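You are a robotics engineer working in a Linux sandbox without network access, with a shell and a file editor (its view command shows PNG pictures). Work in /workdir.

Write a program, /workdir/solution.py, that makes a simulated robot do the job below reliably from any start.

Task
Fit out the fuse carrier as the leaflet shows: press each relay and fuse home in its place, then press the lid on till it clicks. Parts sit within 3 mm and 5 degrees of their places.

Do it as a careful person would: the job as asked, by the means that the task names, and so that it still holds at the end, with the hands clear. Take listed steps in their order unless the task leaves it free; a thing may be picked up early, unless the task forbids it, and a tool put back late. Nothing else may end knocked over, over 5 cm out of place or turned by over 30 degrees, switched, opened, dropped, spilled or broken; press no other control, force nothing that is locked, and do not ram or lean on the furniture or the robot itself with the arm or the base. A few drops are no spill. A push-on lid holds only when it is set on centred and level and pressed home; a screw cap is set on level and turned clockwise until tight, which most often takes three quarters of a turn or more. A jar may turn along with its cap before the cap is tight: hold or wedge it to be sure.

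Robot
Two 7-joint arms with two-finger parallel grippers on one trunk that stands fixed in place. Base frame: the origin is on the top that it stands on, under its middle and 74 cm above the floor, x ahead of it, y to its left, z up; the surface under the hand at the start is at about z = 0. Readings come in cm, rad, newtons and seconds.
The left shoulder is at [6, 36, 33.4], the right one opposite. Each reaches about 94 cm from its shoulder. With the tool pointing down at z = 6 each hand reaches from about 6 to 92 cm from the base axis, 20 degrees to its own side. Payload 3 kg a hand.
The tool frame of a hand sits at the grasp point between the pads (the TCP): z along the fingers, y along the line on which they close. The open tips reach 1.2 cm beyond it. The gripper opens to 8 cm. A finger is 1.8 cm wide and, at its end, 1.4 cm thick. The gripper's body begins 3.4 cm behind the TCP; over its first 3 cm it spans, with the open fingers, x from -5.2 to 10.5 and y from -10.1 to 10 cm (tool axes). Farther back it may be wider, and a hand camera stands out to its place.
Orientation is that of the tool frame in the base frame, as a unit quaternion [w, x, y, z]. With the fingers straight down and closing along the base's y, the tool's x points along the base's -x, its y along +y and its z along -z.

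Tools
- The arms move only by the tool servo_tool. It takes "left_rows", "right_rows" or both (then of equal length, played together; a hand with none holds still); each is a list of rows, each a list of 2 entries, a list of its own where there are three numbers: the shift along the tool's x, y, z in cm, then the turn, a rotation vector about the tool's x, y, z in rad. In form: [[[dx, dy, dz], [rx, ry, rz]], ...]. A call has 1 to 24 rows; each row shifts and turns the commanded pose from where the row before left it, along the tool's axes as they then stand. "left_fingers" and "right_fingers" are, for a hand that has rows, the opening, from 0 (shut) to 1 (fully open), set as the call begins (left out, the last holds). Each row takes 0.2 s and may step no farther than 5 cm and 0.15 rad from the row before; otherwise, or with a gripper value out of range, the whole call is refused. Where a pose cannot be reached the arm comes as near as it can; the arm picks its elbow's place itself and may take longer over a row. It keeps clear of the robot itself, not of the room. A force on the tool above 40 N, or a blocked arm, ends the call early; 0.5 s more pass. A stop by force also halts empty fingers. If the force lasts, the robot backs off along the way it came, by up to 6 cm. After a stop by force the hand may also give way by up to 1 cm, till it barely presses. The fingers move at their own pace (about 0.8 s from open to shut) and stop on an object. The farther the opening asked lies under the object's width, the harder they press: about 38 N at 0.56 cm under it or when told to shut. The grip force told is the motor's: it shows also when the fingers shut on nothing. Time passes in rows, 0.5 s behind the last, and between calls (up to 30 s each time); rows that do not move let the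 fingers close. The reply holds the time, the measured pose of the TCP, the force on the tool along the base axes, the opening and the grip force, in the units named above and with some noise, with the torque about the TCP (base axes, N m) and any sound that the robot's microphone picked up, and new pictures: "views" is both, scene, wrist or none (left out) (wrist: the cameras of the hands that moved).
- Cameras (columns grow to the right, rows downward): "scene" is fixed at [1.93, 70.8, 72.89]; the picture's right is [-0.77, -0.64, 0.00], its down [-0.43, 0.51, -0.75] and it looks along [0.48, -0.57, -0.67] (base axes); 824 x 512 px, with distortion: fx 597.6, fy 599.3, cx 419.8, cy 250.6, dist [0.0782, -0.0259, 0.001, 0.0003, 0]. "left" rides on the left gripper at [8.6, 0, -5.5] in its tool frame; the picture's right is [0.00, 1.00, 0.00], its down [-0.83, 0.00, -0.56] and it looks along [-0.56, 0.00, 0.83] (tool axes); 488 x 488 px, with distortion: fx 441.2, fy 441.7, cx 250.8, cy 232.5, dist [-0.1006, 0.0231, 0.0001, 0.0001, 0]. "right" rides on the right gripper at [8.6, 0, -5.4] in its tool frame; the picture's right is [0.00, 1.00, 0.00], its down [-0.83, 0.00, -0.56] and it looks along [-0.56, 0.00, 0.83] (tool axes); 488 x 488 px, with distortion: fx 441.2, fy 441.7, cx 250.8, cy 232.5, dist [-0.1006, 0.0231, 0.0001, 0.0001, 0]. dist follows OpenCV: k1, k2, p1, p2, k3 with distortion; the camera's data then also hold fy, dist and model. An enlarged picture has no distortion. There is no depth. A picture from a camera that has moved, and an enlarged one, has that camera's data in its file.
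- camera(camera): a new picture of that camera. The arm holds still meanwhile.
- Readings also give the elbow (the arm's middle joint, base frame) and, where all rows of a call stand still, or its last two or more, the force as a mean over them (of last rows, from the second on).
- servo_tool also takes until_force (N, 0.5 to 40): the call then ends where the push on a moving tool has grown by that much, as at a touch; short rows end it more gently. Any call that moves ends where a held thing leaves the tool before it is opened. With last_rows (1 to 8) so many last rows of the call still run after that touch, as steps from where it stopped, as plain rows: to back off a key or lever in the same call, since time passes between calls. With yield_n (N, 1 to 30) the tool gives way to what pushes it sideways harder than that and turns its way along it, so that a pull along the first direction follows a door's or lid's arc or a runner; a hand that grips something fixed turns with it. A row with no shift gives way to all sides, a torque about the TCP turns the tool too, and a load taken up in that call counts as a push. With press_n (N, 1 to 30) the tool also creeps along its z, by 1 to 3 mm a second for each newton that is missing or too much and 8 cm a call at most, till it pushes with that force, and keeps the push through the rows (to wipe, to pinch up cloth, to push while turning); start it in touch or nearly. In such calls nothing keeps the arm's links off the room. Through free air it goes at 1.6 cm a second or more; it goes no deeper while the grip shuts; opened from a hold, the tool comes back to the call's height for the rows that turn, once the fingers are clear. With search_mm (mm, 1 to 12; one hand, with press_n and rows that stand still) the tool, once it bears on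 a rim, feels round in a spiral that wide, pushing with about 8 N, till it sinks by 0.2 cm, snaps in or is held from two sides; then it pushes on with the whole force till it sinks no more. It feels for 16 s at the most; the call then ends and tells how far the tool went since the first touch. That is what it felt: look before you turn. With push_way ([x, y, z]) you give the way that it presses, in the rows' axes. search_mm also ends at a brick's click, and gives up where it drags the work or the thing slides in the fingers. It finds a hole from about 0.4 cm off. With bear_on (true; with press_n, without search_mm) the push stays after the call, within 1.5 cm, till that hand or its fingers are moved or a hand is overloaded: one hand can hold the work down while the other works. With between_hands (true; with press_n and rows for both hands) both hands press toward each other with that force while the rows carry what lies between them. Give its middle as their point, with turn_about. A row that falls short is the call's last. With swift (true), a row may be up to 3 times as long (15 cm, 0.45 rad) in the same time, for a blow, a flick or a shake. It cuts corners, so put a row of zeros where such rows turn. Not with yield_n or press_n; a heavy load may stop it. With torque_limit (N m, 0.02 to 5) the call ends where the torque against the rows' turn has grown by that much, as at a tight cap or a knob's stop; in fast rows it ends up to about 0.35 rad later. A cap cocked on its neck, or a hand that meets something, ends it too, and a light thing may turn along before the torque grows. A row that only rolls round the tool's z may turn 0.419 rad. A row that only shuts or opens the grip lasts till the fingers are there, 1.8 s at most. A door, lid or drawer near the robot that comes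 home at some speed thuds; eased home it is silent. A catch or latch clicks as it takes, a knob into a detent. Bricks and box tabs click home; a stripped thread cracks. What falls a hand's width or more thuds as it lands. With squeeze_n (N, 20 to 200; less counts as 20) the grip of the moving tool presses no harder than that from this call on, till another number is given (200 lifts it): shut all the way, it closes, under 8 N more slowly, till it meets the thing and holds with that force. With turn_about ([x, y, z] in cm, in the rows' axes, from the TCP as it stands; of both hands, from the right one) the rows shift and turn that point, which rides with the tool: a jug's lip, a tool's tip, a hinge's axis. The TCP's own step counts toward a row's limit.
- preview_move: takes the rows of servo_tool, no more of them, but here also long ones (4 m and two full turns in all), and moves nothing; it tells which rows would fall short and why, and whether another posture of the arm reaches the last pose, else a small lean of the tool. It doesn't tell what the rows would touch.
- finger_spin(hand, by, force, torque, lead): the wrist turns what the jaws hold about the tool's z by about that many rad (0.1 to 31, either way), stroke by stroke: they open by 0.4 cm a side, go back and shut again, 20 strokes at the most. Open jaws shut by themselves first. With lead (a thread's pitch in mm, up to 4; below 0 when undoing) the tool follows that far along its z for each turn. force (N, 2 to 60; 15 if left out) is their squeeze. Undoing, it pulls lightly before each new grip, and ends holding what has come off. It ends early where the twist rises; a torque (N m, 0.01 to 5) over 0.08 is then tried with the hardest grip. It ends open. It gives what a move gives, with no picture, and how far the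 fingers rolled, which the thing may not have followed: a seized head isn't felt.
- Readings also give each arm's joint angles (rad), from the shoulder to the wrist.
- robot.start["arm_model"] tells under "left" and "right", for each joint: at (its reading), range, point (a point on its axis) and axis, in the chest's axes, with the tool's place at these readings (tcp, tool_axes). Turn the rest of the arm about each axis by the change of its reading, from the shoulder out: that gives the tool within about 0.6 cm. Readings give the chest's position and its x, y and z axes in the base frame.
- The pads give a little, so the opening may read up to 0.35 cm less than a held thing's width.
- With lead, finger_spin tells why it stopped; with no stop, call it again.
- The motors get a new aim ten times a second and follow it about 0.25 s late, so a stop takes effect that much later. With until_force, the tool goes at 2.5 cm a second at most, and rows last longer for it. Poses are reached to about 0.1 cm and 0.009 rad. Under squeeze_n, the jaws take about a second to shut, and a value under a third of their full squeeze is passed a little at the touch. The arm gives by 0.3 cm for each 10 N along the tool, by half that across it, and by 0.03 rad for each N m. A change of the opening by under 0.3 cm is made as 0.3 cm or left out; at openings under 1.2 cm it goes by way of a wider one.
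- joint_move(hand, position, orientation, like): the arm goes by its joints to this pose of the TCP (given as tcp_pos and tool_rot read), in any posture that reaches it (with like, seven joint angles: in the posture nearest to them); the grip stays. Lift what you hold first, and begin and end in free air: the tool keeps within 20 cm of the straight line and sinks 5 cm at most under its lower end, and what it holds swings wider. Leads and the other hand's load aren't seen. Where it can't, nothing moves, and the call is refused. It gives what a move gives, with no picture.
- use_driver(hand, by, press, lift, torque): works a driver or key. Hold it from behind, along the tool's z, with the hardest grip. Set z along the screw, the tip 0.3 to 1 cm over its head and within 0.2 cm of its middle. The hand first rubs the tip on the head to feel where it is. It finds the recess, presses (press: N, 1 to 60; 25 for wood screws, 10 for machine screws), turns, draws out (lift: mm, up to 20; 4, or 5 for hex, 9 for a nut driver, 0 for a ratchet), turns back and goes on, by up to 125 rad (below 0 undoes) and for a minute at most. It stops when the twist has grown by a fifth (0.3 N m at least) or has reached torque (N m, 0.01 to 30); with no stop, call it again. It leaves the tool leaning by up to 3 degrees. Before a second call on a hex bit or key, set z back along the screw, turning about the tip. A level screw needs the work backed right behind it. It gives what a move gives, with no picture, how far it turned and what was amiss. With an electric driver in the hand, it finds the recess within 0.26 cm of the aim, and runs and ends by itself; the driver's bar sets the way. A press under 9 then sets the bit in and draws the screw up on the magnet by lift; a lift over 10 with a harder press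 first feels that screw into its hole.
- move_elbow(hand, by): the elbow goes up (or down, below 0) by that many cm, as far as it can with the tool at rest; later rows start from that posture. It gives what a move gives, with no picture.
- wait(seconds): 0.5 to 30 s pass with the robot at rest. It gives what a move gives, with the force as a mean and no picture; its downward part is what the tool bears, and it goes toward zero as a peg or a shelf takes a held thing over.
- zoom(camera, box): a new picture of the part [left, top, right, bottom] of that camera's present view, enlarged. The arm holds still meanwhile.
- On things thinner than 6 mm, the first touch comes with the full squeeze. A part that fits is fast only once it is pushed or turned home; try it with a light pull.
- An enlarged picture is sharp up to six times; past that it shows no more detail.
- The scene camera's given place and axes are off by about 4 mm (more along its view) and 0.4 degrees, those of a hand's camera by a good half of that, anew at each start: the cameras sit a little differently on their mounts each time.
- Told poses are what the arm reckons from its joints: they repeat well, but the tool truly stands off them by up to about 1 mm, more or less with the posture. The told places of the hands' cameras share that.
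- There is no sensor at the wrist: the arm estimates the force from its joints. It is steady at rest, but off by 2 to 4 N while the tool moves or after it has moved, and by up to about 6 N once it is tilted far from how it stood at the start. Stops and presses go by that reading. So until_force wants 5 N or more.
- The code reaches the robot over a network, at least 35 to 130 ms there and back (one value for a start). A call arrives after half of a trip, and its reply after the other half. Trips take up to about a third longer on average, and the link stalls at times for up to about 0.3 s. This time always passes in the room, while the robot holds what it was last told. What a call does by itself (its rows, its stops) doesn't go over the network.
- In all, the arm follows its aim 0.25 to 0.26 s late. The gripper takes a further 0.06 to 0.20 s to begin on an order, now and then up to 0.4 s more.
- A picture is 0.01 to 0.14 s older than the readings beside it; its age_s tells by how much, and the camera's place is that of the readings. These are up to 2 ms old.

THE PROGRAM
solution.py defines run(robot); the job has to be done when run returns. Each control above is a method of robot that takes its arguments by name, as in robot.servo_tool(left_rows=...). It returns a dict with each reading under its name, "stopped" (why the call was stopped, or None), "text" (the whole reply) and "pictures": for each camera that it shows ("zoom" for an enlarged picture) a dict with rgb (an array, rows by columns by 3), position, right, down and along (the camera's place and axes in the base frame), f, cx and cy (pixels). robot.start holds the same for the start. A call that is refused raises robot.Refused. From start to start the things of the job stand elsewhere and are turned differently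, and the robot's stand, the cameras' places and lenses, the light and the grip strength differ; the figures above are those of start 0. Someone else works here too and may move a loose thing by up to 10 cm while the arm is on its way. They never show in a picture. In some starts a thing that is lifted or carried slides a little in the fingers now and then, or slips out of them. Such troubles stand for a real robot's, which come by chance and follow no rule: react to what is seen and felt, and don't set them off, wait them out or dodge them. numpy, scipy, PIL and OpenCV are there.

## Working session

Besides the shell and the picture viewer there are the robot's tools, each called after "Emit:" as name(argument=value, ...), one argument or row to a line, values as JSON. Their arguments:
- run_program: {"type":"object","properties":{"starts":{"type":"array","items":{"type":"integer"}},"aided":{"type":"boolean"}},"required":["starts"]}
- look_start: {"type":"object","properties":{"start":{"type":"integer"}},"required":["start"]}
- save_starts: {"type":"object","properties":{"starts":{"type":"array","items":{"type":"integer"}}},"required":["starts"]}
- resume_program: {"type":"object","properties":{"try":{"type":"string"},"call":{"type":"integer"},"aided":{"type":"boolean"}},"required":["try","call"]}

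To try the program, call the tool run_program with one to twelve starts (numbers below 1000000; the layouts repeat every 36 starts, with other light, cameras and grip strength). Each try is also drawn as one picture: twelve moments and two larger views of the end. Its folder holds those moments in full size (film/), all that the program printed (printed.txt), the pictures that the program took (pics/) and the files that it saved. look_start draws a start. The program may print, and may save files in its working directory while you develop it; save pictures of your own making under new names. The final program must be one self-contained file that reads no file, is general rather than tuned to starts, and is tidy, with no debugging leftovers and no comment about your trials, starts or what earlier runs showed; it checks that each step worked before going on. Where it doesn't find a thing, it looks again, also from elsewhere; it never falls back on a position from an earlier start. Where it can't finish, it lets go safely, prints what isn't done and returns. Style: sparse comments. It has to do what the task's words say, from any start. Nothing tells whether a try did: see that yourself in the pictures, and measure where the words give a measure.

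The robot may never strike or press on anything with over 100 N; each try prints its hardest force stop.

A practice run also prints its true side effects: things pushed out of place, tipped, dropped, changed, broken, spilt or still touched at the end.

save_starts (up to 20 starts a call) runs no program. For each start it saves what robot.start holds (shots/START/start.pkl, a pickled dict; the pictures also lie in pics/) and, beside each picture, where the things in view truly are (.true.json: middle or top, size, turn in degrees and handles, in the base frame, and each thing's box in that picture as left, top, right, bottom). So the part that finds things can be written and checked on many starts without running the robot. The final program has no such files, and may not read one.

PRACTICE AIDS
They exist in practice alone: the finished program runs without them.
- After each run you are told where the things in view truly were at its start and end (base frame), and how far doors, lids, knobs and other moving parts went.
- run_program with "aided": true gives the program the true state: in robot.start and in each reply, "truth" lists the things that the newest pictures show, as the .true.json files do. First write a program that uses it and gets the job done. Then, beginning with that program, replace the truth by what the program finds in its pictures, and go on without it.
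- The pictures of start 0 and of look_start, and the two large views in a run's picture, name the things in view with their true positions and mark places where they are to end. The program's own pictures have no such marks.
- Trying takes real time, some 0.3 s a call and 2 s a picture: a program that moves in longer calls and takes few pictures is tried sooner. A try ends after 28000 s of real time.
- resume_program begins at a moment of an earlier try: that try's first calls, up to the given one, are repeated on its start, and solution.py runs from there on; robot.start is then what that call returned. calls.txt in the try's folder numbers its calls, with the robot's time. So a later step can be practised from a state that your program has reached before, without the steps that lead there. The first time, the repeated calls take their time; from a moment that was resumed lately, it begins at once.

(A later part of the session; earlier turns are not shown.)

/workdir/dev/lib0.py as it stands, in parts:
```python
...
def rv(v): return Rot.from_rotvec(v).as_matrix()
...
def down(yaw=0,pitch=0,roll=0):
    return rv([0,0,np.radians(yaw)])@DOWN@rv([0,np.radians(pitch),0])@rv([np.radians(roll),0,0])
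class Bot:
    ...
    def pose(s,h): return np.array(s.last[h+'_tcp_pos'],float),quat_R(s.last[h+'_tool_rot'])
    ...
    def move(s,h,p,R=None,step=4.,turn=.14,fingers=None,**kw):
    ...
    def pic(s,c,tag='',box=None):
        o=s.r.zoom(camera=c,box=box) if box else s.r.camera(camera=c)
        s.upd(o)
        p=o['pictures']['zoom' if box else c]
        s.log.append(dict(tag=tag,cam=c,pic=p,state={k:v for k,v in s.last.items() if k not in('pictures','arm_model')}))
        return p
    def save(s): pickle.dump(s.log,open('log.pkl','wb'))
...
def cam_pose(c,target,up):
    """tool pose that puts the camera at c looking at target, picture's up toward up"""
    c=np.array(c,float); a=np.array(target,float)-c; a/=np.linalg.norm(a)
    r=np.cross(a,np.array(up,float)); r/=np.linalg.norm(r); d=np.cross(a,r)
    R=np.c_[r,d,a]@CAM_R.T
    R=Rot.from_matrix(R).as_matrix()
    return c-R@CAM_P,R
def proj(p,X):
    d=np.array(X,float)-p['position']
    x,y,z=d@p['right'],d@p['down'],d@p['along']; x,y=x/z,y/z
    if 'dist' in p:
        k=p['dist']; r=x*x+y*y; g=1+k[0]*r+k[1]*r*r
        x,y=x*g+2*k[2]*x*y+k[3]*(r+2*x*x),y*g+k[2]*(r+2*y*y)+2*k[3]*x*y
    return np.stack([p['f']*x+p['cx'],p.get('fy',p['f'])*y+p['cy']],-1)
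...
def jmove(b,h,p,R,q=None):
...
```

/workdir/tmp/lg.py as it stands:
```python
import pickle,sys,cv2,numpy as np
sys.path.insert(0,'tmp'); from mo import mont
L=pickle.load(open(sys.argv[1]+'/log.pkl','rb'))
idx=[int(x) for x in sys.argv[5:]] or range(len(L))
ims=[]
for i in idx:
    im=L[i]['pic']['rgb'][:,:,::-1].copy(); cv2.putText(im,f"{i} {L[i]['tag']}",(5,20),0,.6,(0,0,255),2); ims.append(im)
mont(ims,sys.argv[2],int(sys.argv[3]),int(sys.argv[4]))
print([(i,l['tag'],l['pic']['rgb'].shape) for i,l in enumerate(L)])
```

```bash
cd /workdir; cut -c1-250 runs/006_start15/printed.txt | sed "s/'truth'.*//" | head -36; python3 tmp/lg.py runs/006_start15 tmp/a.png 4 380 0 1 6 7
```

```text
jm right [ 40. -45.  36.] err [ 0.   -0.04  0.04] [0. 0. 0.] q [-0.145 -0.644 -0.101  2.601 -0.065  1.183 -0.201] dq 0.013 fkerr [ 0.004  0.013 -0.05 ] dt 2.4 None
jm left [36. 20. 34.] err [-0.03 -0.03 -0.06] [-0.229  0.    -0.115] q [ 0.01  -0.735  0.429  2.663  0.311  1.183  0.215] dq 0.004 fkerr [ 0.044 -0.01   0.018] dt 2.3 None
cross
jm left [30.  0. 24.] err [ 0.02  0.02 -0.02] [ 0.022  0.034 -0.109] q [ 0.476 -0.333  0.417  2.791  1.88   0.681 -2.286] dq 0.035 fkerr [ 0.048  0.014 -0.012] dt 4.3 None
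left gap 2.77 0.1
jm right [30.    -7.201 30.042] err [-0.05   0.011 -0.002] [ 0.055 -0.048  0.104] q [ 1.735 -0.59  -1.257  2.562 -2.58  -0.429 -3.203] dq 0.007 fkerr [ 0.072 -0.001  0.021] dt 5.0 None
right gap 3.58 0.0
{'stopped': None, 'text': 'every row is in reach', 'every row is in reach': '', 
right at [30.09 -2.6  26.17] err [ 0.09   0.005 -0.015] rot [0.158 0.104 0.048] q [ 2.075 -0.632 -1.508  2.529 -2.566 -0.262 -3.236] F [-0.9, 1.4, -0.1] gap 3.58 t 18.7
right at [30.03 -2.29 25.89] err [ 0.03  -0.068  0.026] rot [-0.202 -0.152  0.055] q [ 2.091 -0.627 -1.513  2.527 -2.564 -0.25  -3.234] F [-1.3, 1.9, -0.8] gap 3.58 t 19.8
right at [29.92 -1.81 25.51] err [-0.08   0.029 -0.033] rot [-0.202 -0.152  0.055] q [ 2.122 -0.635 -1.534  2.525 -2.566 -0.232 -3.234] F [-1.2, 1.4, -1.5] gap 3.58 t 21.0
right at [30.02 -1.46 25.25] err [ 0.02  -0.005  0.029] rot [ 0.158  0.097 -0.208] q [ 2.147 -0.651 -1.555  2.52  -2.567 -0.215 -3.234] F [-0.6, 0.8, -0.7] gap 3.58 t 22.1
right at [30.03 -1.07 24.88] err [ 0.03   0.002 -0.02 ] rot [ 0.158  0.097 -0.208] q [ 2.175 -0.66  -1.576  2.515 -2.571 -0.202 -3.236] F [-1.0, 1.6, -1.5] gap 3.58 t 23.3
right at [30.02 -8.72 31.34] err [0.02  0.013 0.012] rot [0.055 0.159 0.201] q [ 1.635 -0.595 -1.182  2.56  -2.609 -0.487 -3.168] F [-0.8, 0.5, -0.3] gap 3.58 t 26.6
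cross
jm left [30.  0. 24.] err [ 0.   -0.05  0.01] [-0.022  0.028  0.076] q [ 0.487 -0.344  0.501  2.756  1.494  0.51  -1.869] dq 0.028 fkerr [-0.017 -0.015  0.01 ] dt 1.6 None
left gap 2.77 0.1
jm right [30.    -7.431 30.235] err [-0.01  -0.049  0.015] [0.158 0.159 0.201] q [ 1.723 -0.593 -1.246  2.56  -2.594 -0.44  -3.187] dq 0.019 fkerr [-0.016  0.028  0.007] dt 1.2 None
right gap 3.58 0.1
{'stopped': None, 'text': 'every row is in reach', 'every row is in reach': '', 
right at [30.02 -2.72 26.25] err [ 0.02   0.114 -0.128] rot [-0.202 -0.104 -0.048] q [ 2.059 -0.623 -1.489  2.531 -2.574 -0.264 -3.218] F [0.1, 1.2, 0.6] gap 3.58 t 33.2
right at [30.06 -2.54 26.17] err [ 0.06  -0.089  0.113] rot [-0.202 -0.104 -0.048] q [ 2.072 -0.625 -1.496  2.529 -2.574 -0.258 -3.218] F [0.8, 1.6, 0.5] gap 3.58 t 34.2
right at [29.9  -2.03 25.68] err [-0.1    0.038 -0.056] rot [ 0.311 -0.256  0.007] q [ 2.108 -0.649 -1.524  2.529 -2.581 -0.229 -3.224] F [1.1, 0.3, 0.5] gap 3.58 t 35.5
right at [30.05 -1.67 25.43] err [0.05  0.015 0.016] rot [-0.098  0.36   0.041] q [ 2.14  -0.641 -1.548  2.515 -2.576 -0.234 -3.217] F [0.2, -0.2, 0.1] gap 3.58 t 36.5
right at [30.01 -1.39 25.14] err [ 0.01  -0.088  0.047] rot [-0.098 -0.055 -0.152] q [ 2.155 -0.646 -1.557  2.517 -2.58  -0.215 -3.22 ] F [-0.3, 0.1, 0.4] gap 3.58 t 37.8
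right at [29.91 -8.89 31.37] err [-0.09   0.073 -0.151] rot [-0.202 -0.104 -0.048] q [ 1.618 -0.595 -1.162  2.564 -2.62  -0.487 -3.152] F [0.0, 0.0, -2.1] gap 3.58 t 40.9
same
jm left [30.  0. 24.] err [-0.01 -0.03 -0.01] [-0.022  0.028  0.076] q [ 0.487 -0.344  0.499  2.756  1.497  0.51  -1.873] dq 0.028 fkerr [ 0.06  -0.     0.048] dt 1.0 None
left gap 2.77 0.0
jm right [30.    -7.89  30.621] err [ 0.    -0.02  -0.051] [ 0.122 -0.039 -0.108] q [ 0.297 -0.777  0.374  2.943  1.415  0.923 -1.874] dq None fkerr [ 0.004 -0.019 -0.018] dt 6.3 None
right gap 3.58 0.1
{'stopped': None, 'text': 'every row is in reach', 'every row is in reach': '', 
right at [29.97 -3.22 26.76] err [-0.03   0.074 -0.004] rot [0.014 0.    0.   ] q [ 0.333 -0.548  0.51   2.862  1.646  0.764 -2.023] F [-0.2, 0.5, 1.2] gap 3.58 t 51.8
right at [30.02 -2.97 26.49] err [ 0.02  -0.059  0.047] rot [ 0.122 -0.039 -0.108] q [ 0.333 -0.532  0.517  2.855  1.658  0.756 -2.033] F [-0.1, 0.5, 1.8] gap 3.58 t 52.9
right at [30.02 -2.54 26.16] err [ 0.02  -0.012  0.039] rot [0.014 0.    0.   ] q [ 0.333 -0.511  0.527  2.847  1.677  0.744 -2.049] F [0.3, 0.6, 1.1] gap 3.58 t 54.1
right at [29.99 -2.15 25.77] err [-0.01  -0.005 -0.03 ] rot [0.014 0.    0.   ] q [ 0.335 -0.49   0.539  2.838  1.7    0.73  -2.066] F [-0.2, 0.6, 1.0] gap 3.58 t 55.4
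[(0, 'cross', (488, 488, 3)), (1, 'cross', (488, 488, 3)), (2, 'cross', (512, 824, 3)), (3, 'cross', (488, 488, 3)), (4, 'cross', (488, 488, 3)), (5, 'cross', (512, 824, 3)), (6, 'same', (488, 488, 3)), (7, 'same', (488, 488, 3)), (8, 'same', (512, 824, 3))]
```

View /workdir/tmp/a.png

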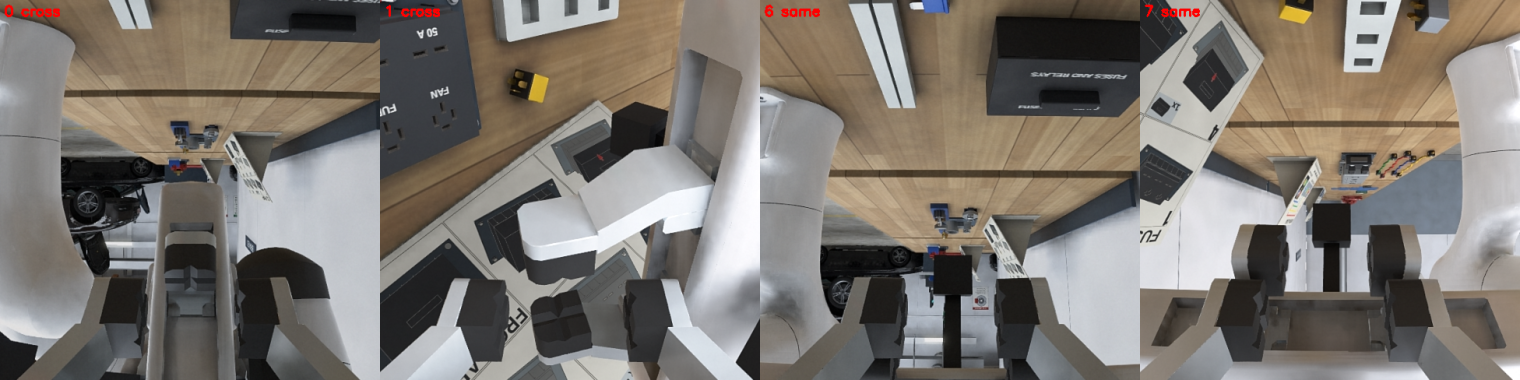

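```bash
cd /workdir; cat > dev/e4.py <<'E'
def look(b,h,X,d,az,el,half,tag,n=1):
    X=np.array(X,float); az,el=np.radians([az,el])
    c=X+d*np.array([np.cos(az)*np.cos(el),np.sin(az)*np.cos(el),np.sin(el)])
    up=np.array([np.cos(az)*np.sin(el),np.sin(az)*np.sin(el),-np.cos(el)])
    if jmove(b,h,*cam_pose(c,X,up)) is None: return
    w=441*half/d
    b.pic(h,tag,[int(max(0,250-w)),int(max(0,232-w)),int(min(488,250+w)),int(min(488,232+w))])
def run(robot):
    b=Bot(robot)
    for h in ('left','right'): b.move(h,b.pose(h)[0]*[1,1,0]+[0,0,42])
    X=[30.3,3.3,4]
    for h,o,s in (('left','right',1),('right','left',-1)):
        jmove(b,o,[40,-s*55,36],down(0))
        for az,el,d in ((180,89,26),(180,56,24),(180+s*70,56,24),(180-s*90,56,24),(180-s*90,85,24),(180-s*160,60,26),(180-s*90,35,24),(180,35,22)):
            look(b,h,X,d,az,el,10.5,'carrier')
        jmove(b,h,[35,s*15,34],down(0))
        if h=='left':
            for az,el in((180,89),(130,50),(90,35)): look(b,h,[27.5,25,1],26,az,el,11,'rack')
        else:
            for az,el in((180,89),(230,50)): look(b,h,[26,-19,1],26,az,el,10,'rack2')
            for az,el in((180,89),(196,45),(286,45)): look(b,h,[39.6,-28.3,4],28,az,el,11,'lid')
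        jmove(b,h,[35,s*15,34],down(0))
        for c,t in (([24,s*22,48],[24,s*22.1,0]),):
            jmove(b,h,*cam_pose(c,t,[-1,0,0])); b.pic(h,'survey')
        jmove(b,h,*cam_pose([28,s*14,36],[2,0,10],[0,0,1])); b.pic(h,'post',[0,0,488,488])
        jmove(b,h,*cam_pose([28,s*14,36],[6,-s*36,10],[0,0,1])); b.pic(h,'base',[0,0,488,488])
        jmove(b,h,*cam_pose([20,s*34+10,44],[55,13,10],[0,0,-1])); b.pic(h,'leaflet',[0,0,488,488])
    b.save()
E
cat dev/lib0.py dev/e4.py > solution.py
```

```text
(no output)
```

Emit:
run_program(
  starts=[0],
  aided=true,
)

```text
start 0: the program ran to its end; ended at 115 s after 70 calls; force stops 0; side effects: none; picture: runs/007_start0/film.png
truly, at the start (base frame, cm): green fan relay middle [34.0, 41.1, 1.4], turned -33.0 degrees; yellow fuel relay middle [38.8, -5.7, 1.5], turned 0.0 degrees; grey horn relay middle [36.6, 31.5, 1.4], turned 9.0 degrees; blue maxi fuse middle [35.3, 14.1, 0.8], turned 153.0 degrees; orange maxi fuse middle [40.4, 9.5, 0.4], turned 52.0 degrees; fuse carrier lid middle [39.6, -28.3, 3.1], turned 106.0 degrees; leaflet middle [55.0, 13.4, 13.3], turned -90.0 degrees
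truly, at the end (base frame, cm): green fan relay middle [34.0, 41.1, 1.4], turned -33.0 degrees; yellow fuel relay middle [38.8, -5.7, 1.5], turned 0.0 degrees; grey horn relay middle [36.6, 31.5, 1.4], turned 9.0 degrees; blue maxi fuse middle [35.3, 14.1, 0.8], turned 153.0 degrees; orange maxi fuse middle [40.4, 9.5, 0.4], turned 52.0 degrees; fuse carrier lid middle [39.6, -28.3, 3.1], turned 106.0 degrees
61  1.326 -0.218] dq 0.008 fkerr [-0.02  -0.015 -0.027] dt 2.0 None
jm right [34.834  1.65  20.403] err [-0.044  0.02   0.007] [-0.073  0.01  -0.058] q [ 0.452 -0.031  0.482  2.477 -0.093  0.677 -1.785] dq 0.049 fkerr [ 0.004 -0.028 -0.032] dt 3.2 None
jm right [30.3   -6.367 15.68 ] err [-0.03   0.047  0.02 ] [-0.036  0.124 -0.224] q [ 0.26  -0.211  0.719  2.834  1.155  0.368 -1.655] dq 0.038 fkerr [ 0.008 -0.026 -0.016] dt 2.8 None
REFUSED it found no way there; nothing moved
jm right [ 35. -15.  34.] err [-0.06  0.04  0.07] [ 0.115  0.115 -0.344] q [ 0.031 -0.702  0.532  2.611  0.365  1.185  0.316] dq 0.017 fkerr [0.036 0.021 0.015] dt 3.9 None
jm right [ 29.733 -19.     17.686] err [-0.053  0.04  -0.006] [0.175 0.167 0.187] q [ 0.154 -0.188  0.33   2.695  0.333  1.185  0.241] dq 0.013 fkerr [-0.03   0.014 -0.03 ] dt 1.8 None
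jm right [ 21.115 -24.822  16.316] err [0.005 0.042 0.024] [ 0.215 -0.033  0.005] q [-1.555  0.489  2.449  2.96   2.519 -0.548 -2.541] dq None fkerr [-0.031 -0.    -0.01 ] dt 5.2 None
jm right [ 43.298 -28.3    22.685] err [0.002 0.    0.055] [ 0.077  0.057 -0.143] q [-0.199 -0.003  0.358  2.325  0.091  1.395  0.117] dq 0.279 fkerr [-0.016  0.014 -0.004] dt 4.9 None
jm right [ 29.68  -31.145  20.01 ] err [-0.09   0.015  0.04 ] [-0.238  0.003 -0.087] q [ 0.998 -0.431 -0.585  2.803  2.639 -0.574 -2.574] dq None fkerr [-0.038 -0.037 -0.035] dt 4.7 None
jm right [ 42.445 -38.22   20.01 ] err [-0.065 -0.01   0.01 ] [ 0.261 -0.074 -0.168] q [ 0.11  -0.3   -0.241  2.761  0.157  0.754 -2.086] dq 0.006 fkerr [-0.03   0.011 -0.056] dt 4.5 None
jm right [ 35. -15.  34.] err [-0.02  0.05  0.01] [-0.344  0.     0.229] q [ 0.033 -0.7    0.534  2.611  0.356  1.183  0.314] dq 0.016 fkerr [ 0.007 -0.009  0.008] dt 4.2 None
jm right [ 28.023 -22.02   38.618] err [-0.063  0.01  -0.008] [-0.133 -0.108 -0.042] q [ 0.012 -0.602  0.307  2.449  0.302  1.861  0.216] dq 0.026 fkerr [-0.015 -0.033 -0.029] dt 1.9 None
jm right [ 24.141 -11.922  26.78 ] err [0.009 0.052 0.03 ] [-0.14  -0.062  0.163] q [ 0.131 -0.014  0.204  2.58   0.857  1.834  0.428] dq 0.036 fkerr [ 0.024  0.013 -0.03 ] dt 2.0 None
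jm right [25.285 -7.829 28.335] err [0.005 0.019 0.025] [ 0.102  0.026 -0.32 ] q [ 0.215 -0.134  0.058  2.894  1.503  1.773  0.384] dq 0.01 fkerr [0.029 0.011 0.01 ] dt 2.0 None
jm right [ 26.897 -16.708  42.137] err [-0.027  0.028  0.043] [ 0.06  -0.116  0.104] q [ 0.464 -1.218  0.19   2.833  0.297  1.152 -0.321] dq 0.011 fkerr [-0.007  0.022 -0.065] dt 2.8 None
```

```bash
cd /workdir; grep -c REFUSED runs/007_start0/printed.txt; python3 tmp/lg.py runs/007_start0 tmp/a.png 6 290 | tr -d ' ' | sed 's/,(488,488,3)//g'
```

```text
2
[(0,'carrier'),(1,'carrier'),(2,'carrier'),(3,'carrier'),(4,'carrier'),(5,'carrier'),(6,'carrier'),(7,'carrier'),(8,'rack'),(9,'rack'),(10,'rack'),(11,'survey'),(12,'post'),(13,'base'),(14,'leaflet'),(15,'carrier'),(16,'carrier'),(17,'carrier'),(18,'carrier'),(19,'carrier'),(20,'carrier'),(21,'rack2'),(22,'rack2'),(23,'lid'),(24,'lid'),(25,'lid'),(26,'survey'),(27,'post'),(28,'base'),(29,'leaflet')]
```

View /workdir/tmp/a.png

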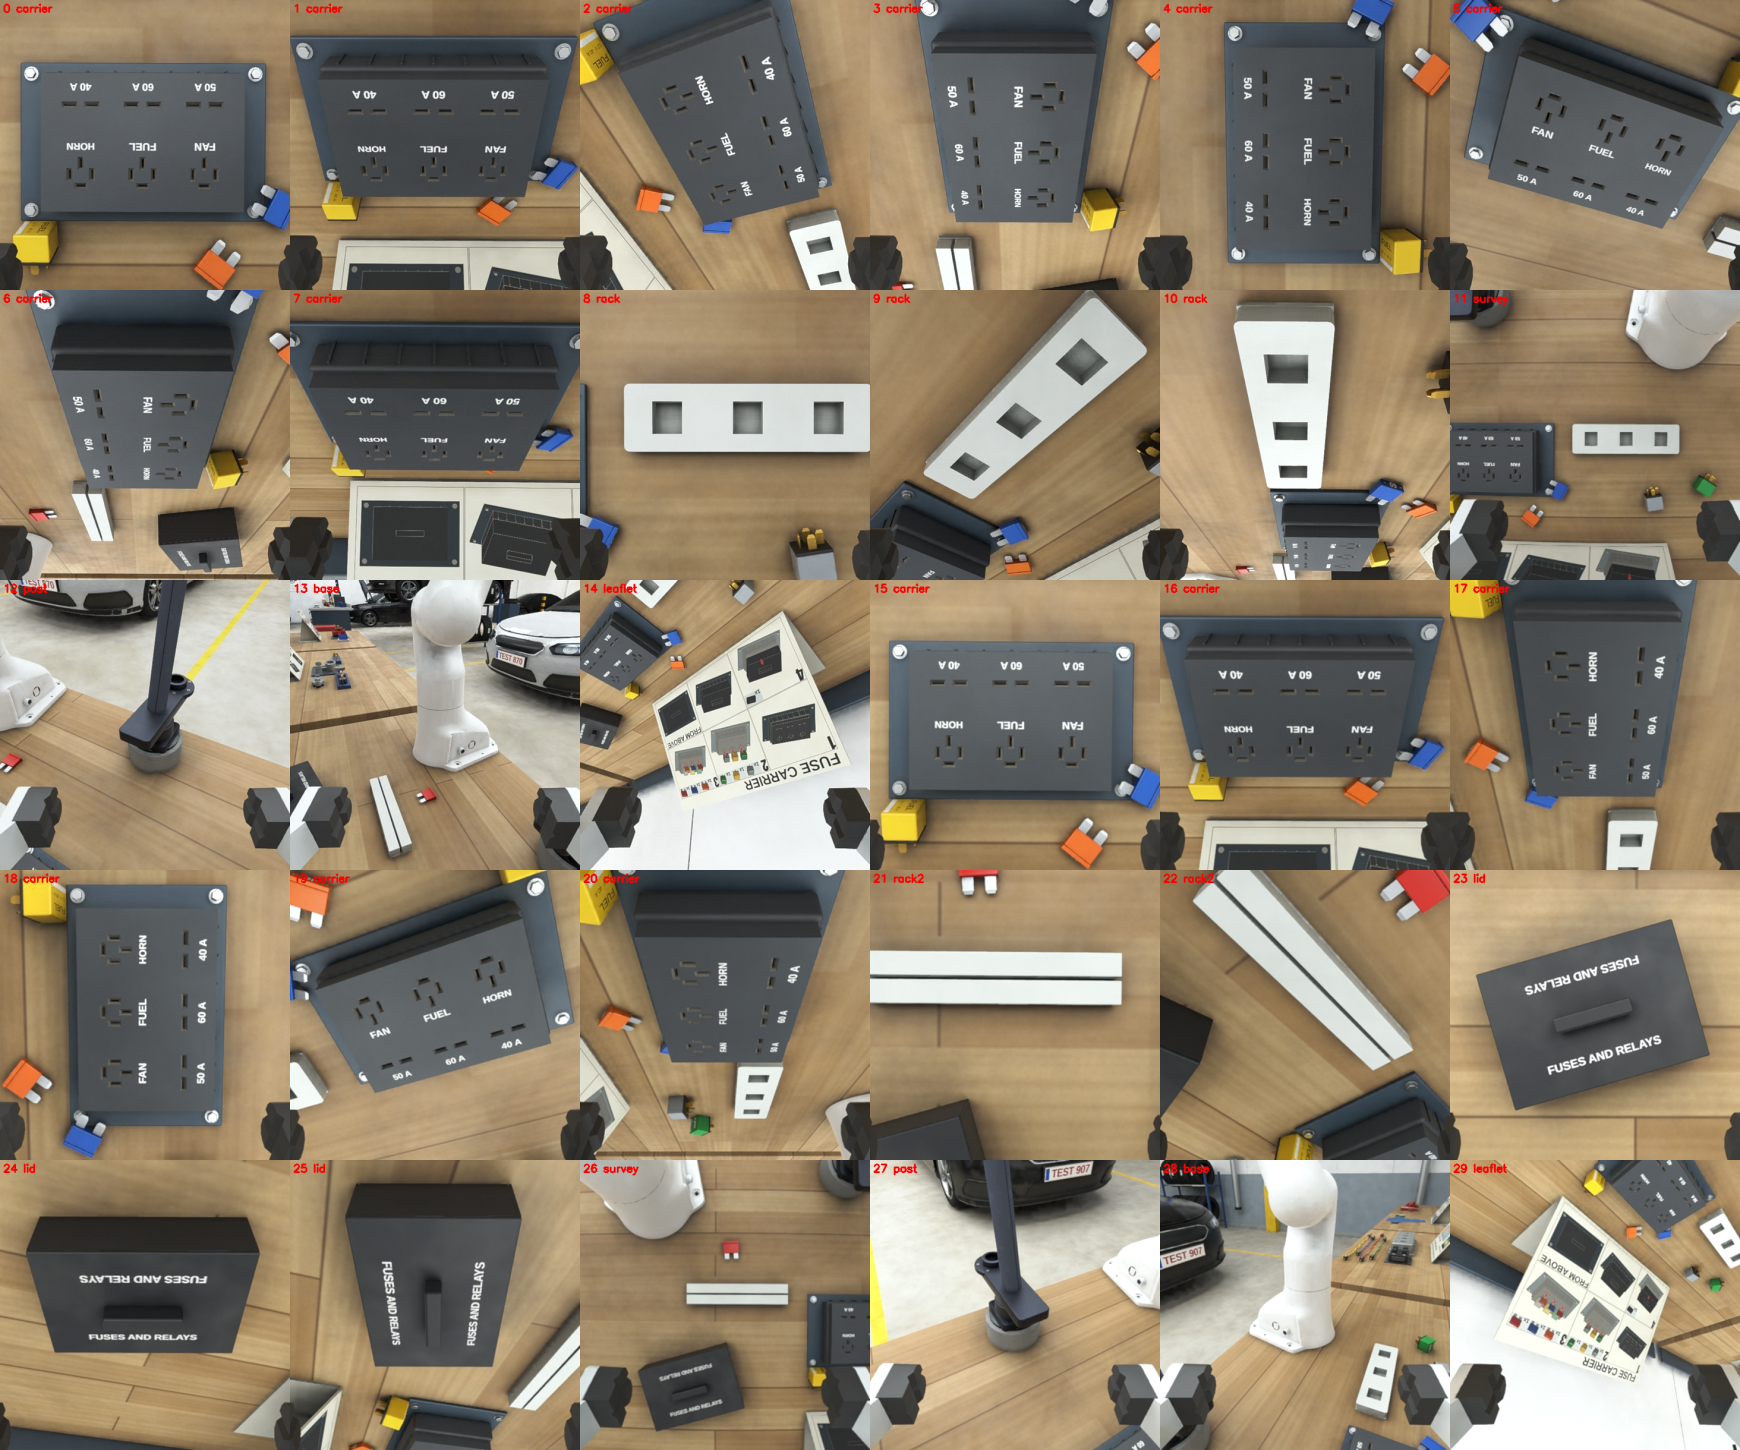

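```bash
cd /workdir; cat > tmp/ba.py <<'E'
exec(open('dev/lib0.py').read())
import cv2
from scipy.optimize import least_squares
L=pickle.load(open('runs/007_start0/log.pkl','rb'))
V=[l for l in L if l['tag']=='carrier']
S=50
def rect(p,z,x0=24.5,y0=-5,nx=12,ny=17,S=S):
    gx,gy=np.meshgrid(x0+np.arange(nx*S)/S,y0+np.arange(ny*S)/S,indexing='ij')
    u=proj(p,np.stack([gx,gy,gx*0+z],-1)).astype(np.float32)
    return cv2.remap(p['rgb'],u[...,0],u[...,1],cv2.INTER_CUBIC)
def camc(p,e):
    R=np.c_[p['right'],p['down'],p['along']]; R=Rot.from_matrix(R).as_matrix()
    q=dict(p); q['position']=p['position']+R@e[:3]; R=R@rv(e[3:]); q['right'],q['down'],q['along']=R.T; return q
def labels(p,z,ref=None):
    im=rect(p,z).astype(float).min(2)
    m=(im>170).astype(np.uint8)
    n,lab,st,c=cv2.connectedComponentsWithStats(cv2.dilate(m,np.ones((5,21),np.uint8)))
    out=[]
    for i in range(1,n):
        if 60<st[i,2]<150 and 20<st[i,3]<45:
            x,y,w,h=st[i,:4]; a=im[max(y-4,0):y+h+4,x:x+w]; bg=np.percentile(a,20); a=np.clip(a-bg-20,0,None)
            yy,xx=np.mgrid[:a.shape[0],:a.shape[1]]
            out.append([24.5+(max(y-4,0)+(a*yy).sum()/a.sum())/S,-5+(x+(a*xx).sum()/a.sum())/S,z])
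    return np.array(out)
ref=labels(V[0]['pic'],4.); print(ref)
obs=[]
for k,l in enumerate(V):
    P=labels(l['pic'],4.)
    for x in P:
        d=np.linalg.norm(ref-x,axis=1); i=d.argmin()
        if d[i]<1.2: obs.append((k,i,proj(l['pic'],x)))
print(len(obs))
def res(x):
    E={'left':x[:6],'right':x[6:12]}; z=x[12]; P=x[13:].reshape(-1,2)
    C=[camc(l['pic'],E[l['cam']]) for l in V]
    return np.concatenate([proj(C[k],[*P[i],z])-u for k,i,u in obs])
r=least_squares(res,np.r_[np.zeros(12),4,ref[:,:2].ravel()],loss='soft_l1')
x=r.x; print(x[:3],np.degrees(x[3:6]),x[6:9],np.degrees(x[9:12]),x[12],x[13:].reshape(-1,2),sep='\n')
e=r.fun.reshape(-1,2); ks=np.array([o[0] for o in obs])
for k in range(len(V)): print(k,V[k]['cam'],(ks==k).sum(),e[ks==k].mean(0),e[ks==k].std(0),V[k]['pic']['f'])
pickle.dump({'left':x[:6],'right':x[6:12]},open('tmp/E0.pkl','wb'))
im=rect(camc(V[0]['pic'],x[:6]),x[12],S=70); cv2.imwrite('tmp/a.png',im[:,:,::-1])
E
python3 tmp/ba.py
```

```text
[[25.865 -1.554  4.   ]
 [25.885  3.134  4.   ]
 [25.906  7.787  4.   ]
 [30.329 -1.637  4.   ]
 [30.351  3.099  4.   ]
 [30.374  7.692  4.   ]]
84
[ 0.088  0.17  -0.137]
[ 0.523 -0.342  0.934]
[ 0.178  0.002 -0.518]
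[-0.151 -0.246  0.54 ]
4.398116700905825
[[25.785 -1.508]
 [25.873  3.142]
 [25.963  7.745]
 [30.207 -1.649]
 [30.292  3.038]
 [30.384  7.582]]
0 left 6 [0.045 0.521] [0.092 0.209] 583.5
1 left 6 [0.756 0.252] [0.137 0.564] 538.2
2 left 6 [-2.521  0.993] [0.621 0.475] 538.2
3 left 6 [ 0.247 -1.053] [0.243 0.931] 538.2
4 left 6 [-0.238 -0.414] [0.187 0.141] 538.2
5 left 6 [-0.025 -0.079] [0.174 0.261] 583.5
6 left 6 [ 0.469 -2.257] [0.434 1.185] 538.2
7 left 6 [-0.078  1.173] [0.289 0.998] 488.6
8 right 6 [-1.223 -0.272] [0.439 0.353] 583.5
9 right 6 [-3.093 -0.527] [0.456 0.308] 538.2
10 right 6 [ 0.829 -0.423] [0.227 0.383] 538.2
11 right 6 [ 0.546 -0.021] [0.478 0.617] 538.2
12 right 6 [1.206 1.354] [0.426 0.507] 583.5
13 right 6 [-0.041  0.237] [0.336 0.368] 538.2
```

```bash
cd /workdir; cat >> tmp/ba.py <<'E'
# free cameras, label layout free, pitch fixed by mean
P0=x[13:].reshape(-1,2)
def res2(y):
    P=y[:12].reshape(-1,2); C=[camc(l['pic'],y[12+6*k:18+6*k]) for k,l in enumerate(V)]
    pr=(y[12:].reshape(-1,6)*[.05,.05,.05,1,1,1]).ravel()
    return np.r_[np.concatenate([proj(C[k],[*P[i],y[-0]*0+Z])-u for k,i,u in obs]),pr]
for Z in (4.1,):
    r=least_squares(res2,np.r_[P0.ravel(),np.zeros(6*len(V))])
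    print(r.x[:12].reshape(-1,2),r.fun[:168].std())
    for k,l in enumerate(V):
        e=r.x[12+6*k:18+6*k]; print(k,l['cam'],e[:3],np.degrees(e[3:]),l['pic']['age_s'])
im=rect(camc(V[0]['pic'],r.x[12:18]),4.1,S=60,x0=24,y0=-6,nx=13,ny=19); cv2.imwrite('tmp/a.png',im[:,:,::-1])
E
python3 tmp/ba.py | tail -21
```

```text
13 right 6 [-0.041  0.237] [0.336 0.368] 538.2
[[25.852 -1.562]
 [25.874  3.084]
 [25.897  7.681]
 [30.266 -1.636]
 [30.288  3.044]
 [30.315  7.58 ]] 0.062094542162939075
0 left [0.004 0.128 0.214] [ 0.415 -0.137  0.013] 0.102
1 left [ 0.143 -0.154  0.102] [ 0.112 -0.382 -0.095] 0.125
2 left [-0.096 -0.117  0.067] [ 0.081 -0.144 -0.156] 0.109
3 left [-0.04  -0.299  0.037] [-0.061 -0.009  0.109] 0.112
4 left [-0.008 -0.077  0.198] [ 0.067 -0.16   0.   ] 0.118
5 left [-0.012 -0.122  0.122] [ 0.223 -0.141  0.101] 0.103
6 left [-0.01  -0.347 -0.095] [ 0.162 -0.05  -0.059] 0.12
7 left [ 0.044 -0.223  0.005] [-0.031 -0.229 -0.137] 0.113
8 right [-0.196  0.168 -0.065] [ 0.293  0.436 -0.01 ] 0.109
9 right [-0.095 -0.129 -0.119] [ 0.039  0.083 -0.071] 0.116
10 right [ 0.072 -0.133 -0.133] [-0.031  0.132 -0.197] 0.133
11 right [-0.122  0.109 -0.006] [0.187 0.574 0.018] 0.128
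12 right [ 0.023  0.024 -0.078] [ 0.055  0.231 -0.002] 0.104
13 right [ 0.038 -0.185 -0.234] [-0.043  0.112 -0.03 ] 0.124
```

View /workdir/tmp/a.png

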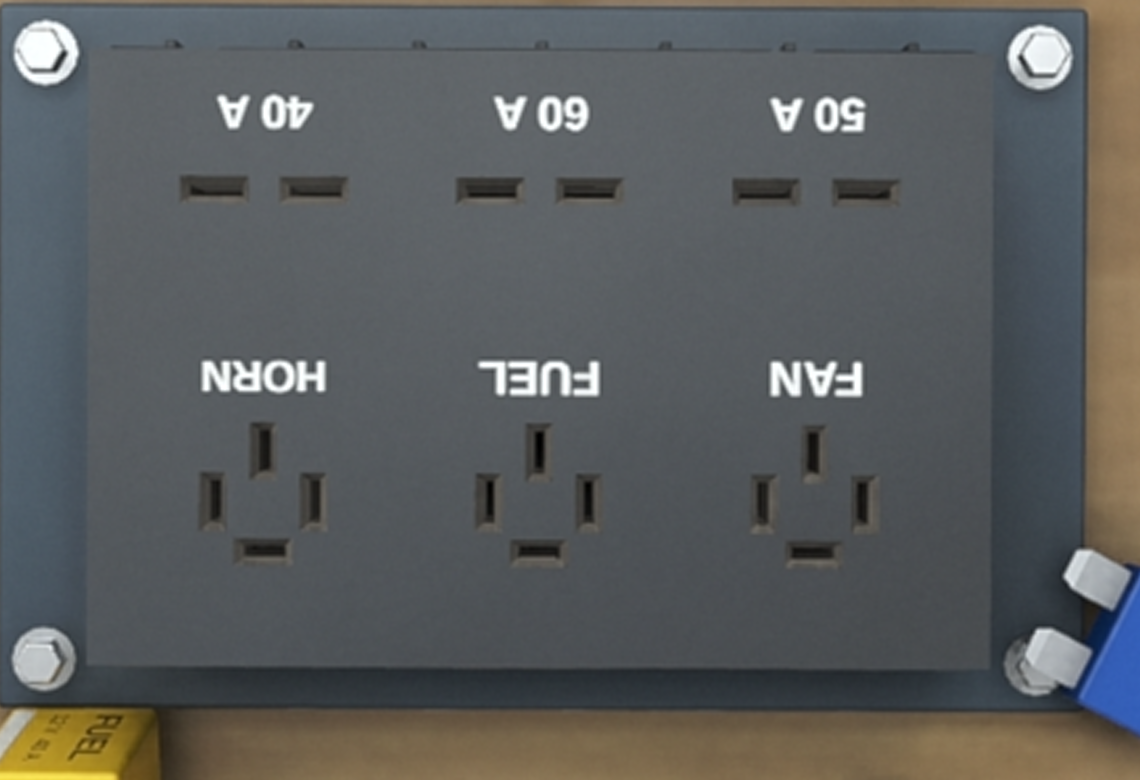

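```bash
cd /workdir
python3 tmp/lg.py runs/007_start0 tmp/a.png 3 488 12 27 13 14 29 28 >/dev/null
```

```text
(no output)
```

View /workdir/tmp/a.png

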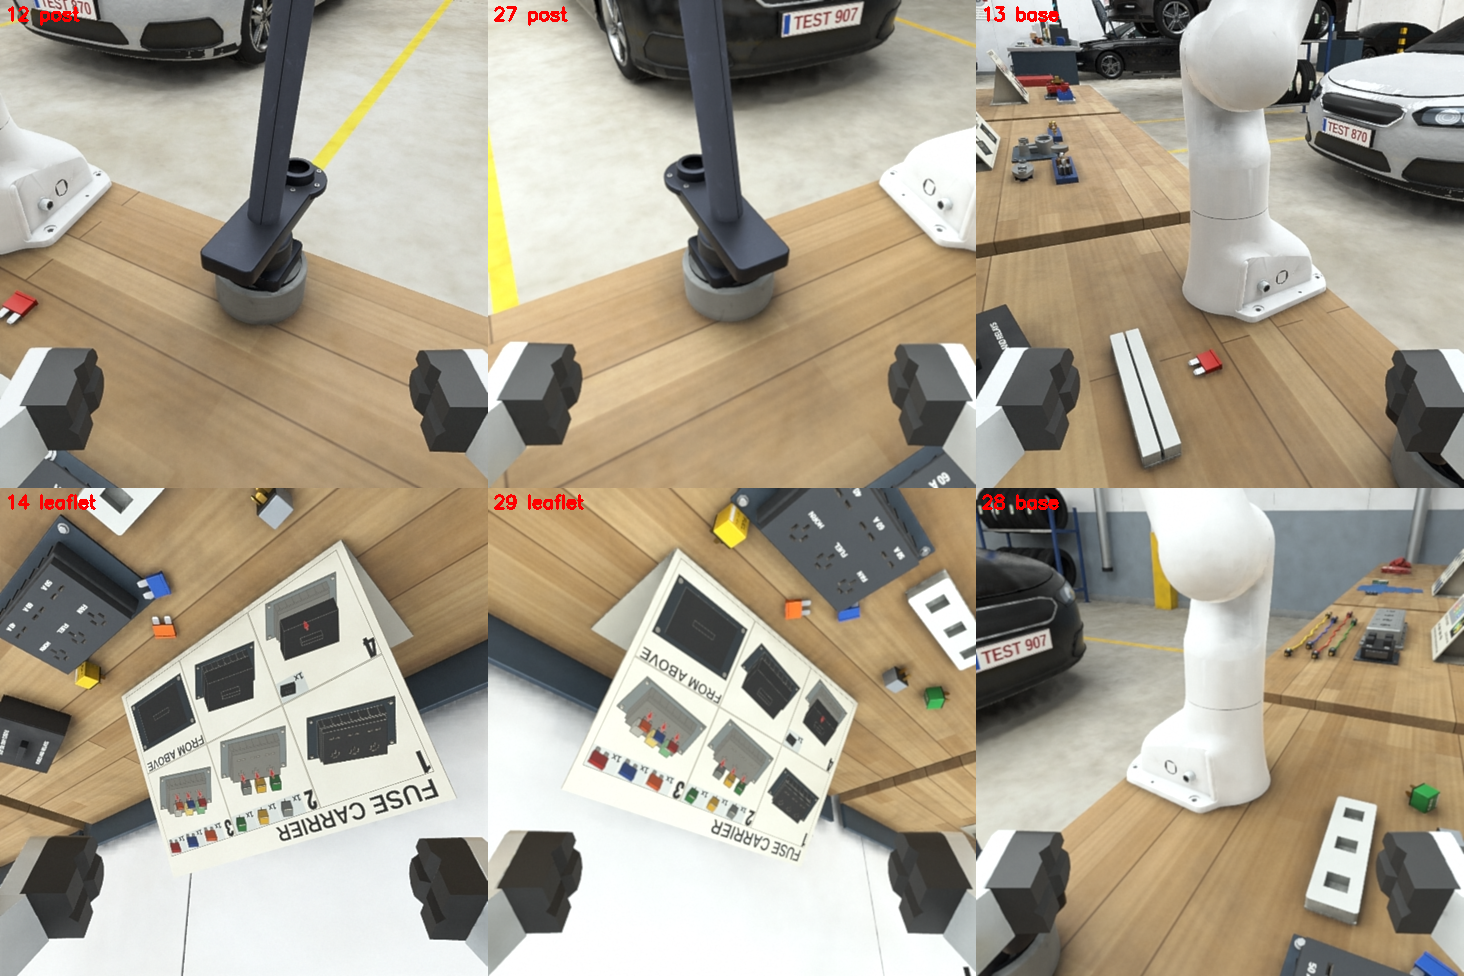

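```bash
cd /workdir; cat > tmp/tri.py <<'E'
exec(open('dev/lib0.py').read())
L=pickle.load(open('runs/007_start0/log.pkl','rb'))
def ray(p,u,v):
    d=(u-p['cx'])/p['f']*p['right']+(v-p['cy'])/p['f']*p['down']+p['along']; return p['position'],d/np.linalg.norm(d)
def tri(*a):
    A=np.zeros((3,3));b=np.zeros(3)
    for i,u,v in a:
        o,d=ray(L[i]['pic'],u,v); M=np.eye(3)-np.outer(d,d); A+=M;b+=M@o
    return np.linalg.solve(A,b)
def onz(i,u,v,z=0):
    o,d=ray(L[i]['pic'],u,v); return o+d*(z-o[2])/d[2]
if __name__=='__main__':
    print('bracket',tri((12,201,252),(27,741-488,269)),tri((12,248,269),(27,789-488,252)),tri((12,248,282),(27,789-488,265)))
    print('pole',tri((12,262,222),(27,727-488,220)),tri((12,283,0),(27,709-488,0)))
    print('foot',onz(12,260,323),onz(27,730-488,320),onz(12,218,300),onz(12,303,303))
    print('leaf',tri((14,342,540-488),(29,857-488,702-488)),tri((14,122,695-488),(29,677-488,548-488)),tri((14,455,799-488),(29,801-488,867-488)),tri((14,175,876-488),(29,562-488,793-488)))
    print('leaf back',onz(14,412,637-488),onz(29,592-488,627-488))
    print('base',[onz(13,u-976,v) for u,v in((1184,295),(1215,314),(1252,321),(1326,292))])
E
python3 tmp/tri.py; python3 tmp/lg.py runs/007_start0 tmp/a.png 3 488 8 10 21 22 23 25 6 7 24 >/dev/null
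```

```text
bracket [ 6.97  -2.342 10.643] [ 7.022  2.337 10.687] [7.142 2.388 9.176]
pole [-0.263  0.002  9.715] [-2.485  0.087 28.78 ]
foot [4.17  2.268 0.   ] [ 4.073 -2.064  0.   ] [ 3.639 -3.256  0.   ] [-0.47  5.21  0.  ]
leaf [45.938 34.466  0.149] [45.412 -7.419  0.162] [60.751 34.129 26.443] [60.465 -7.426 26.383]
leaf back [65.266 34.066  0.   ] [64.149 -7.653  0.   ]
base [array([ 12.749, -37.016,   0.   ]), array([ 10.216, -30.734,   0.   ]), array([  6.114, -27.205,   0.   ]), array([ -7.598, -29.007,   0.   ])]
```

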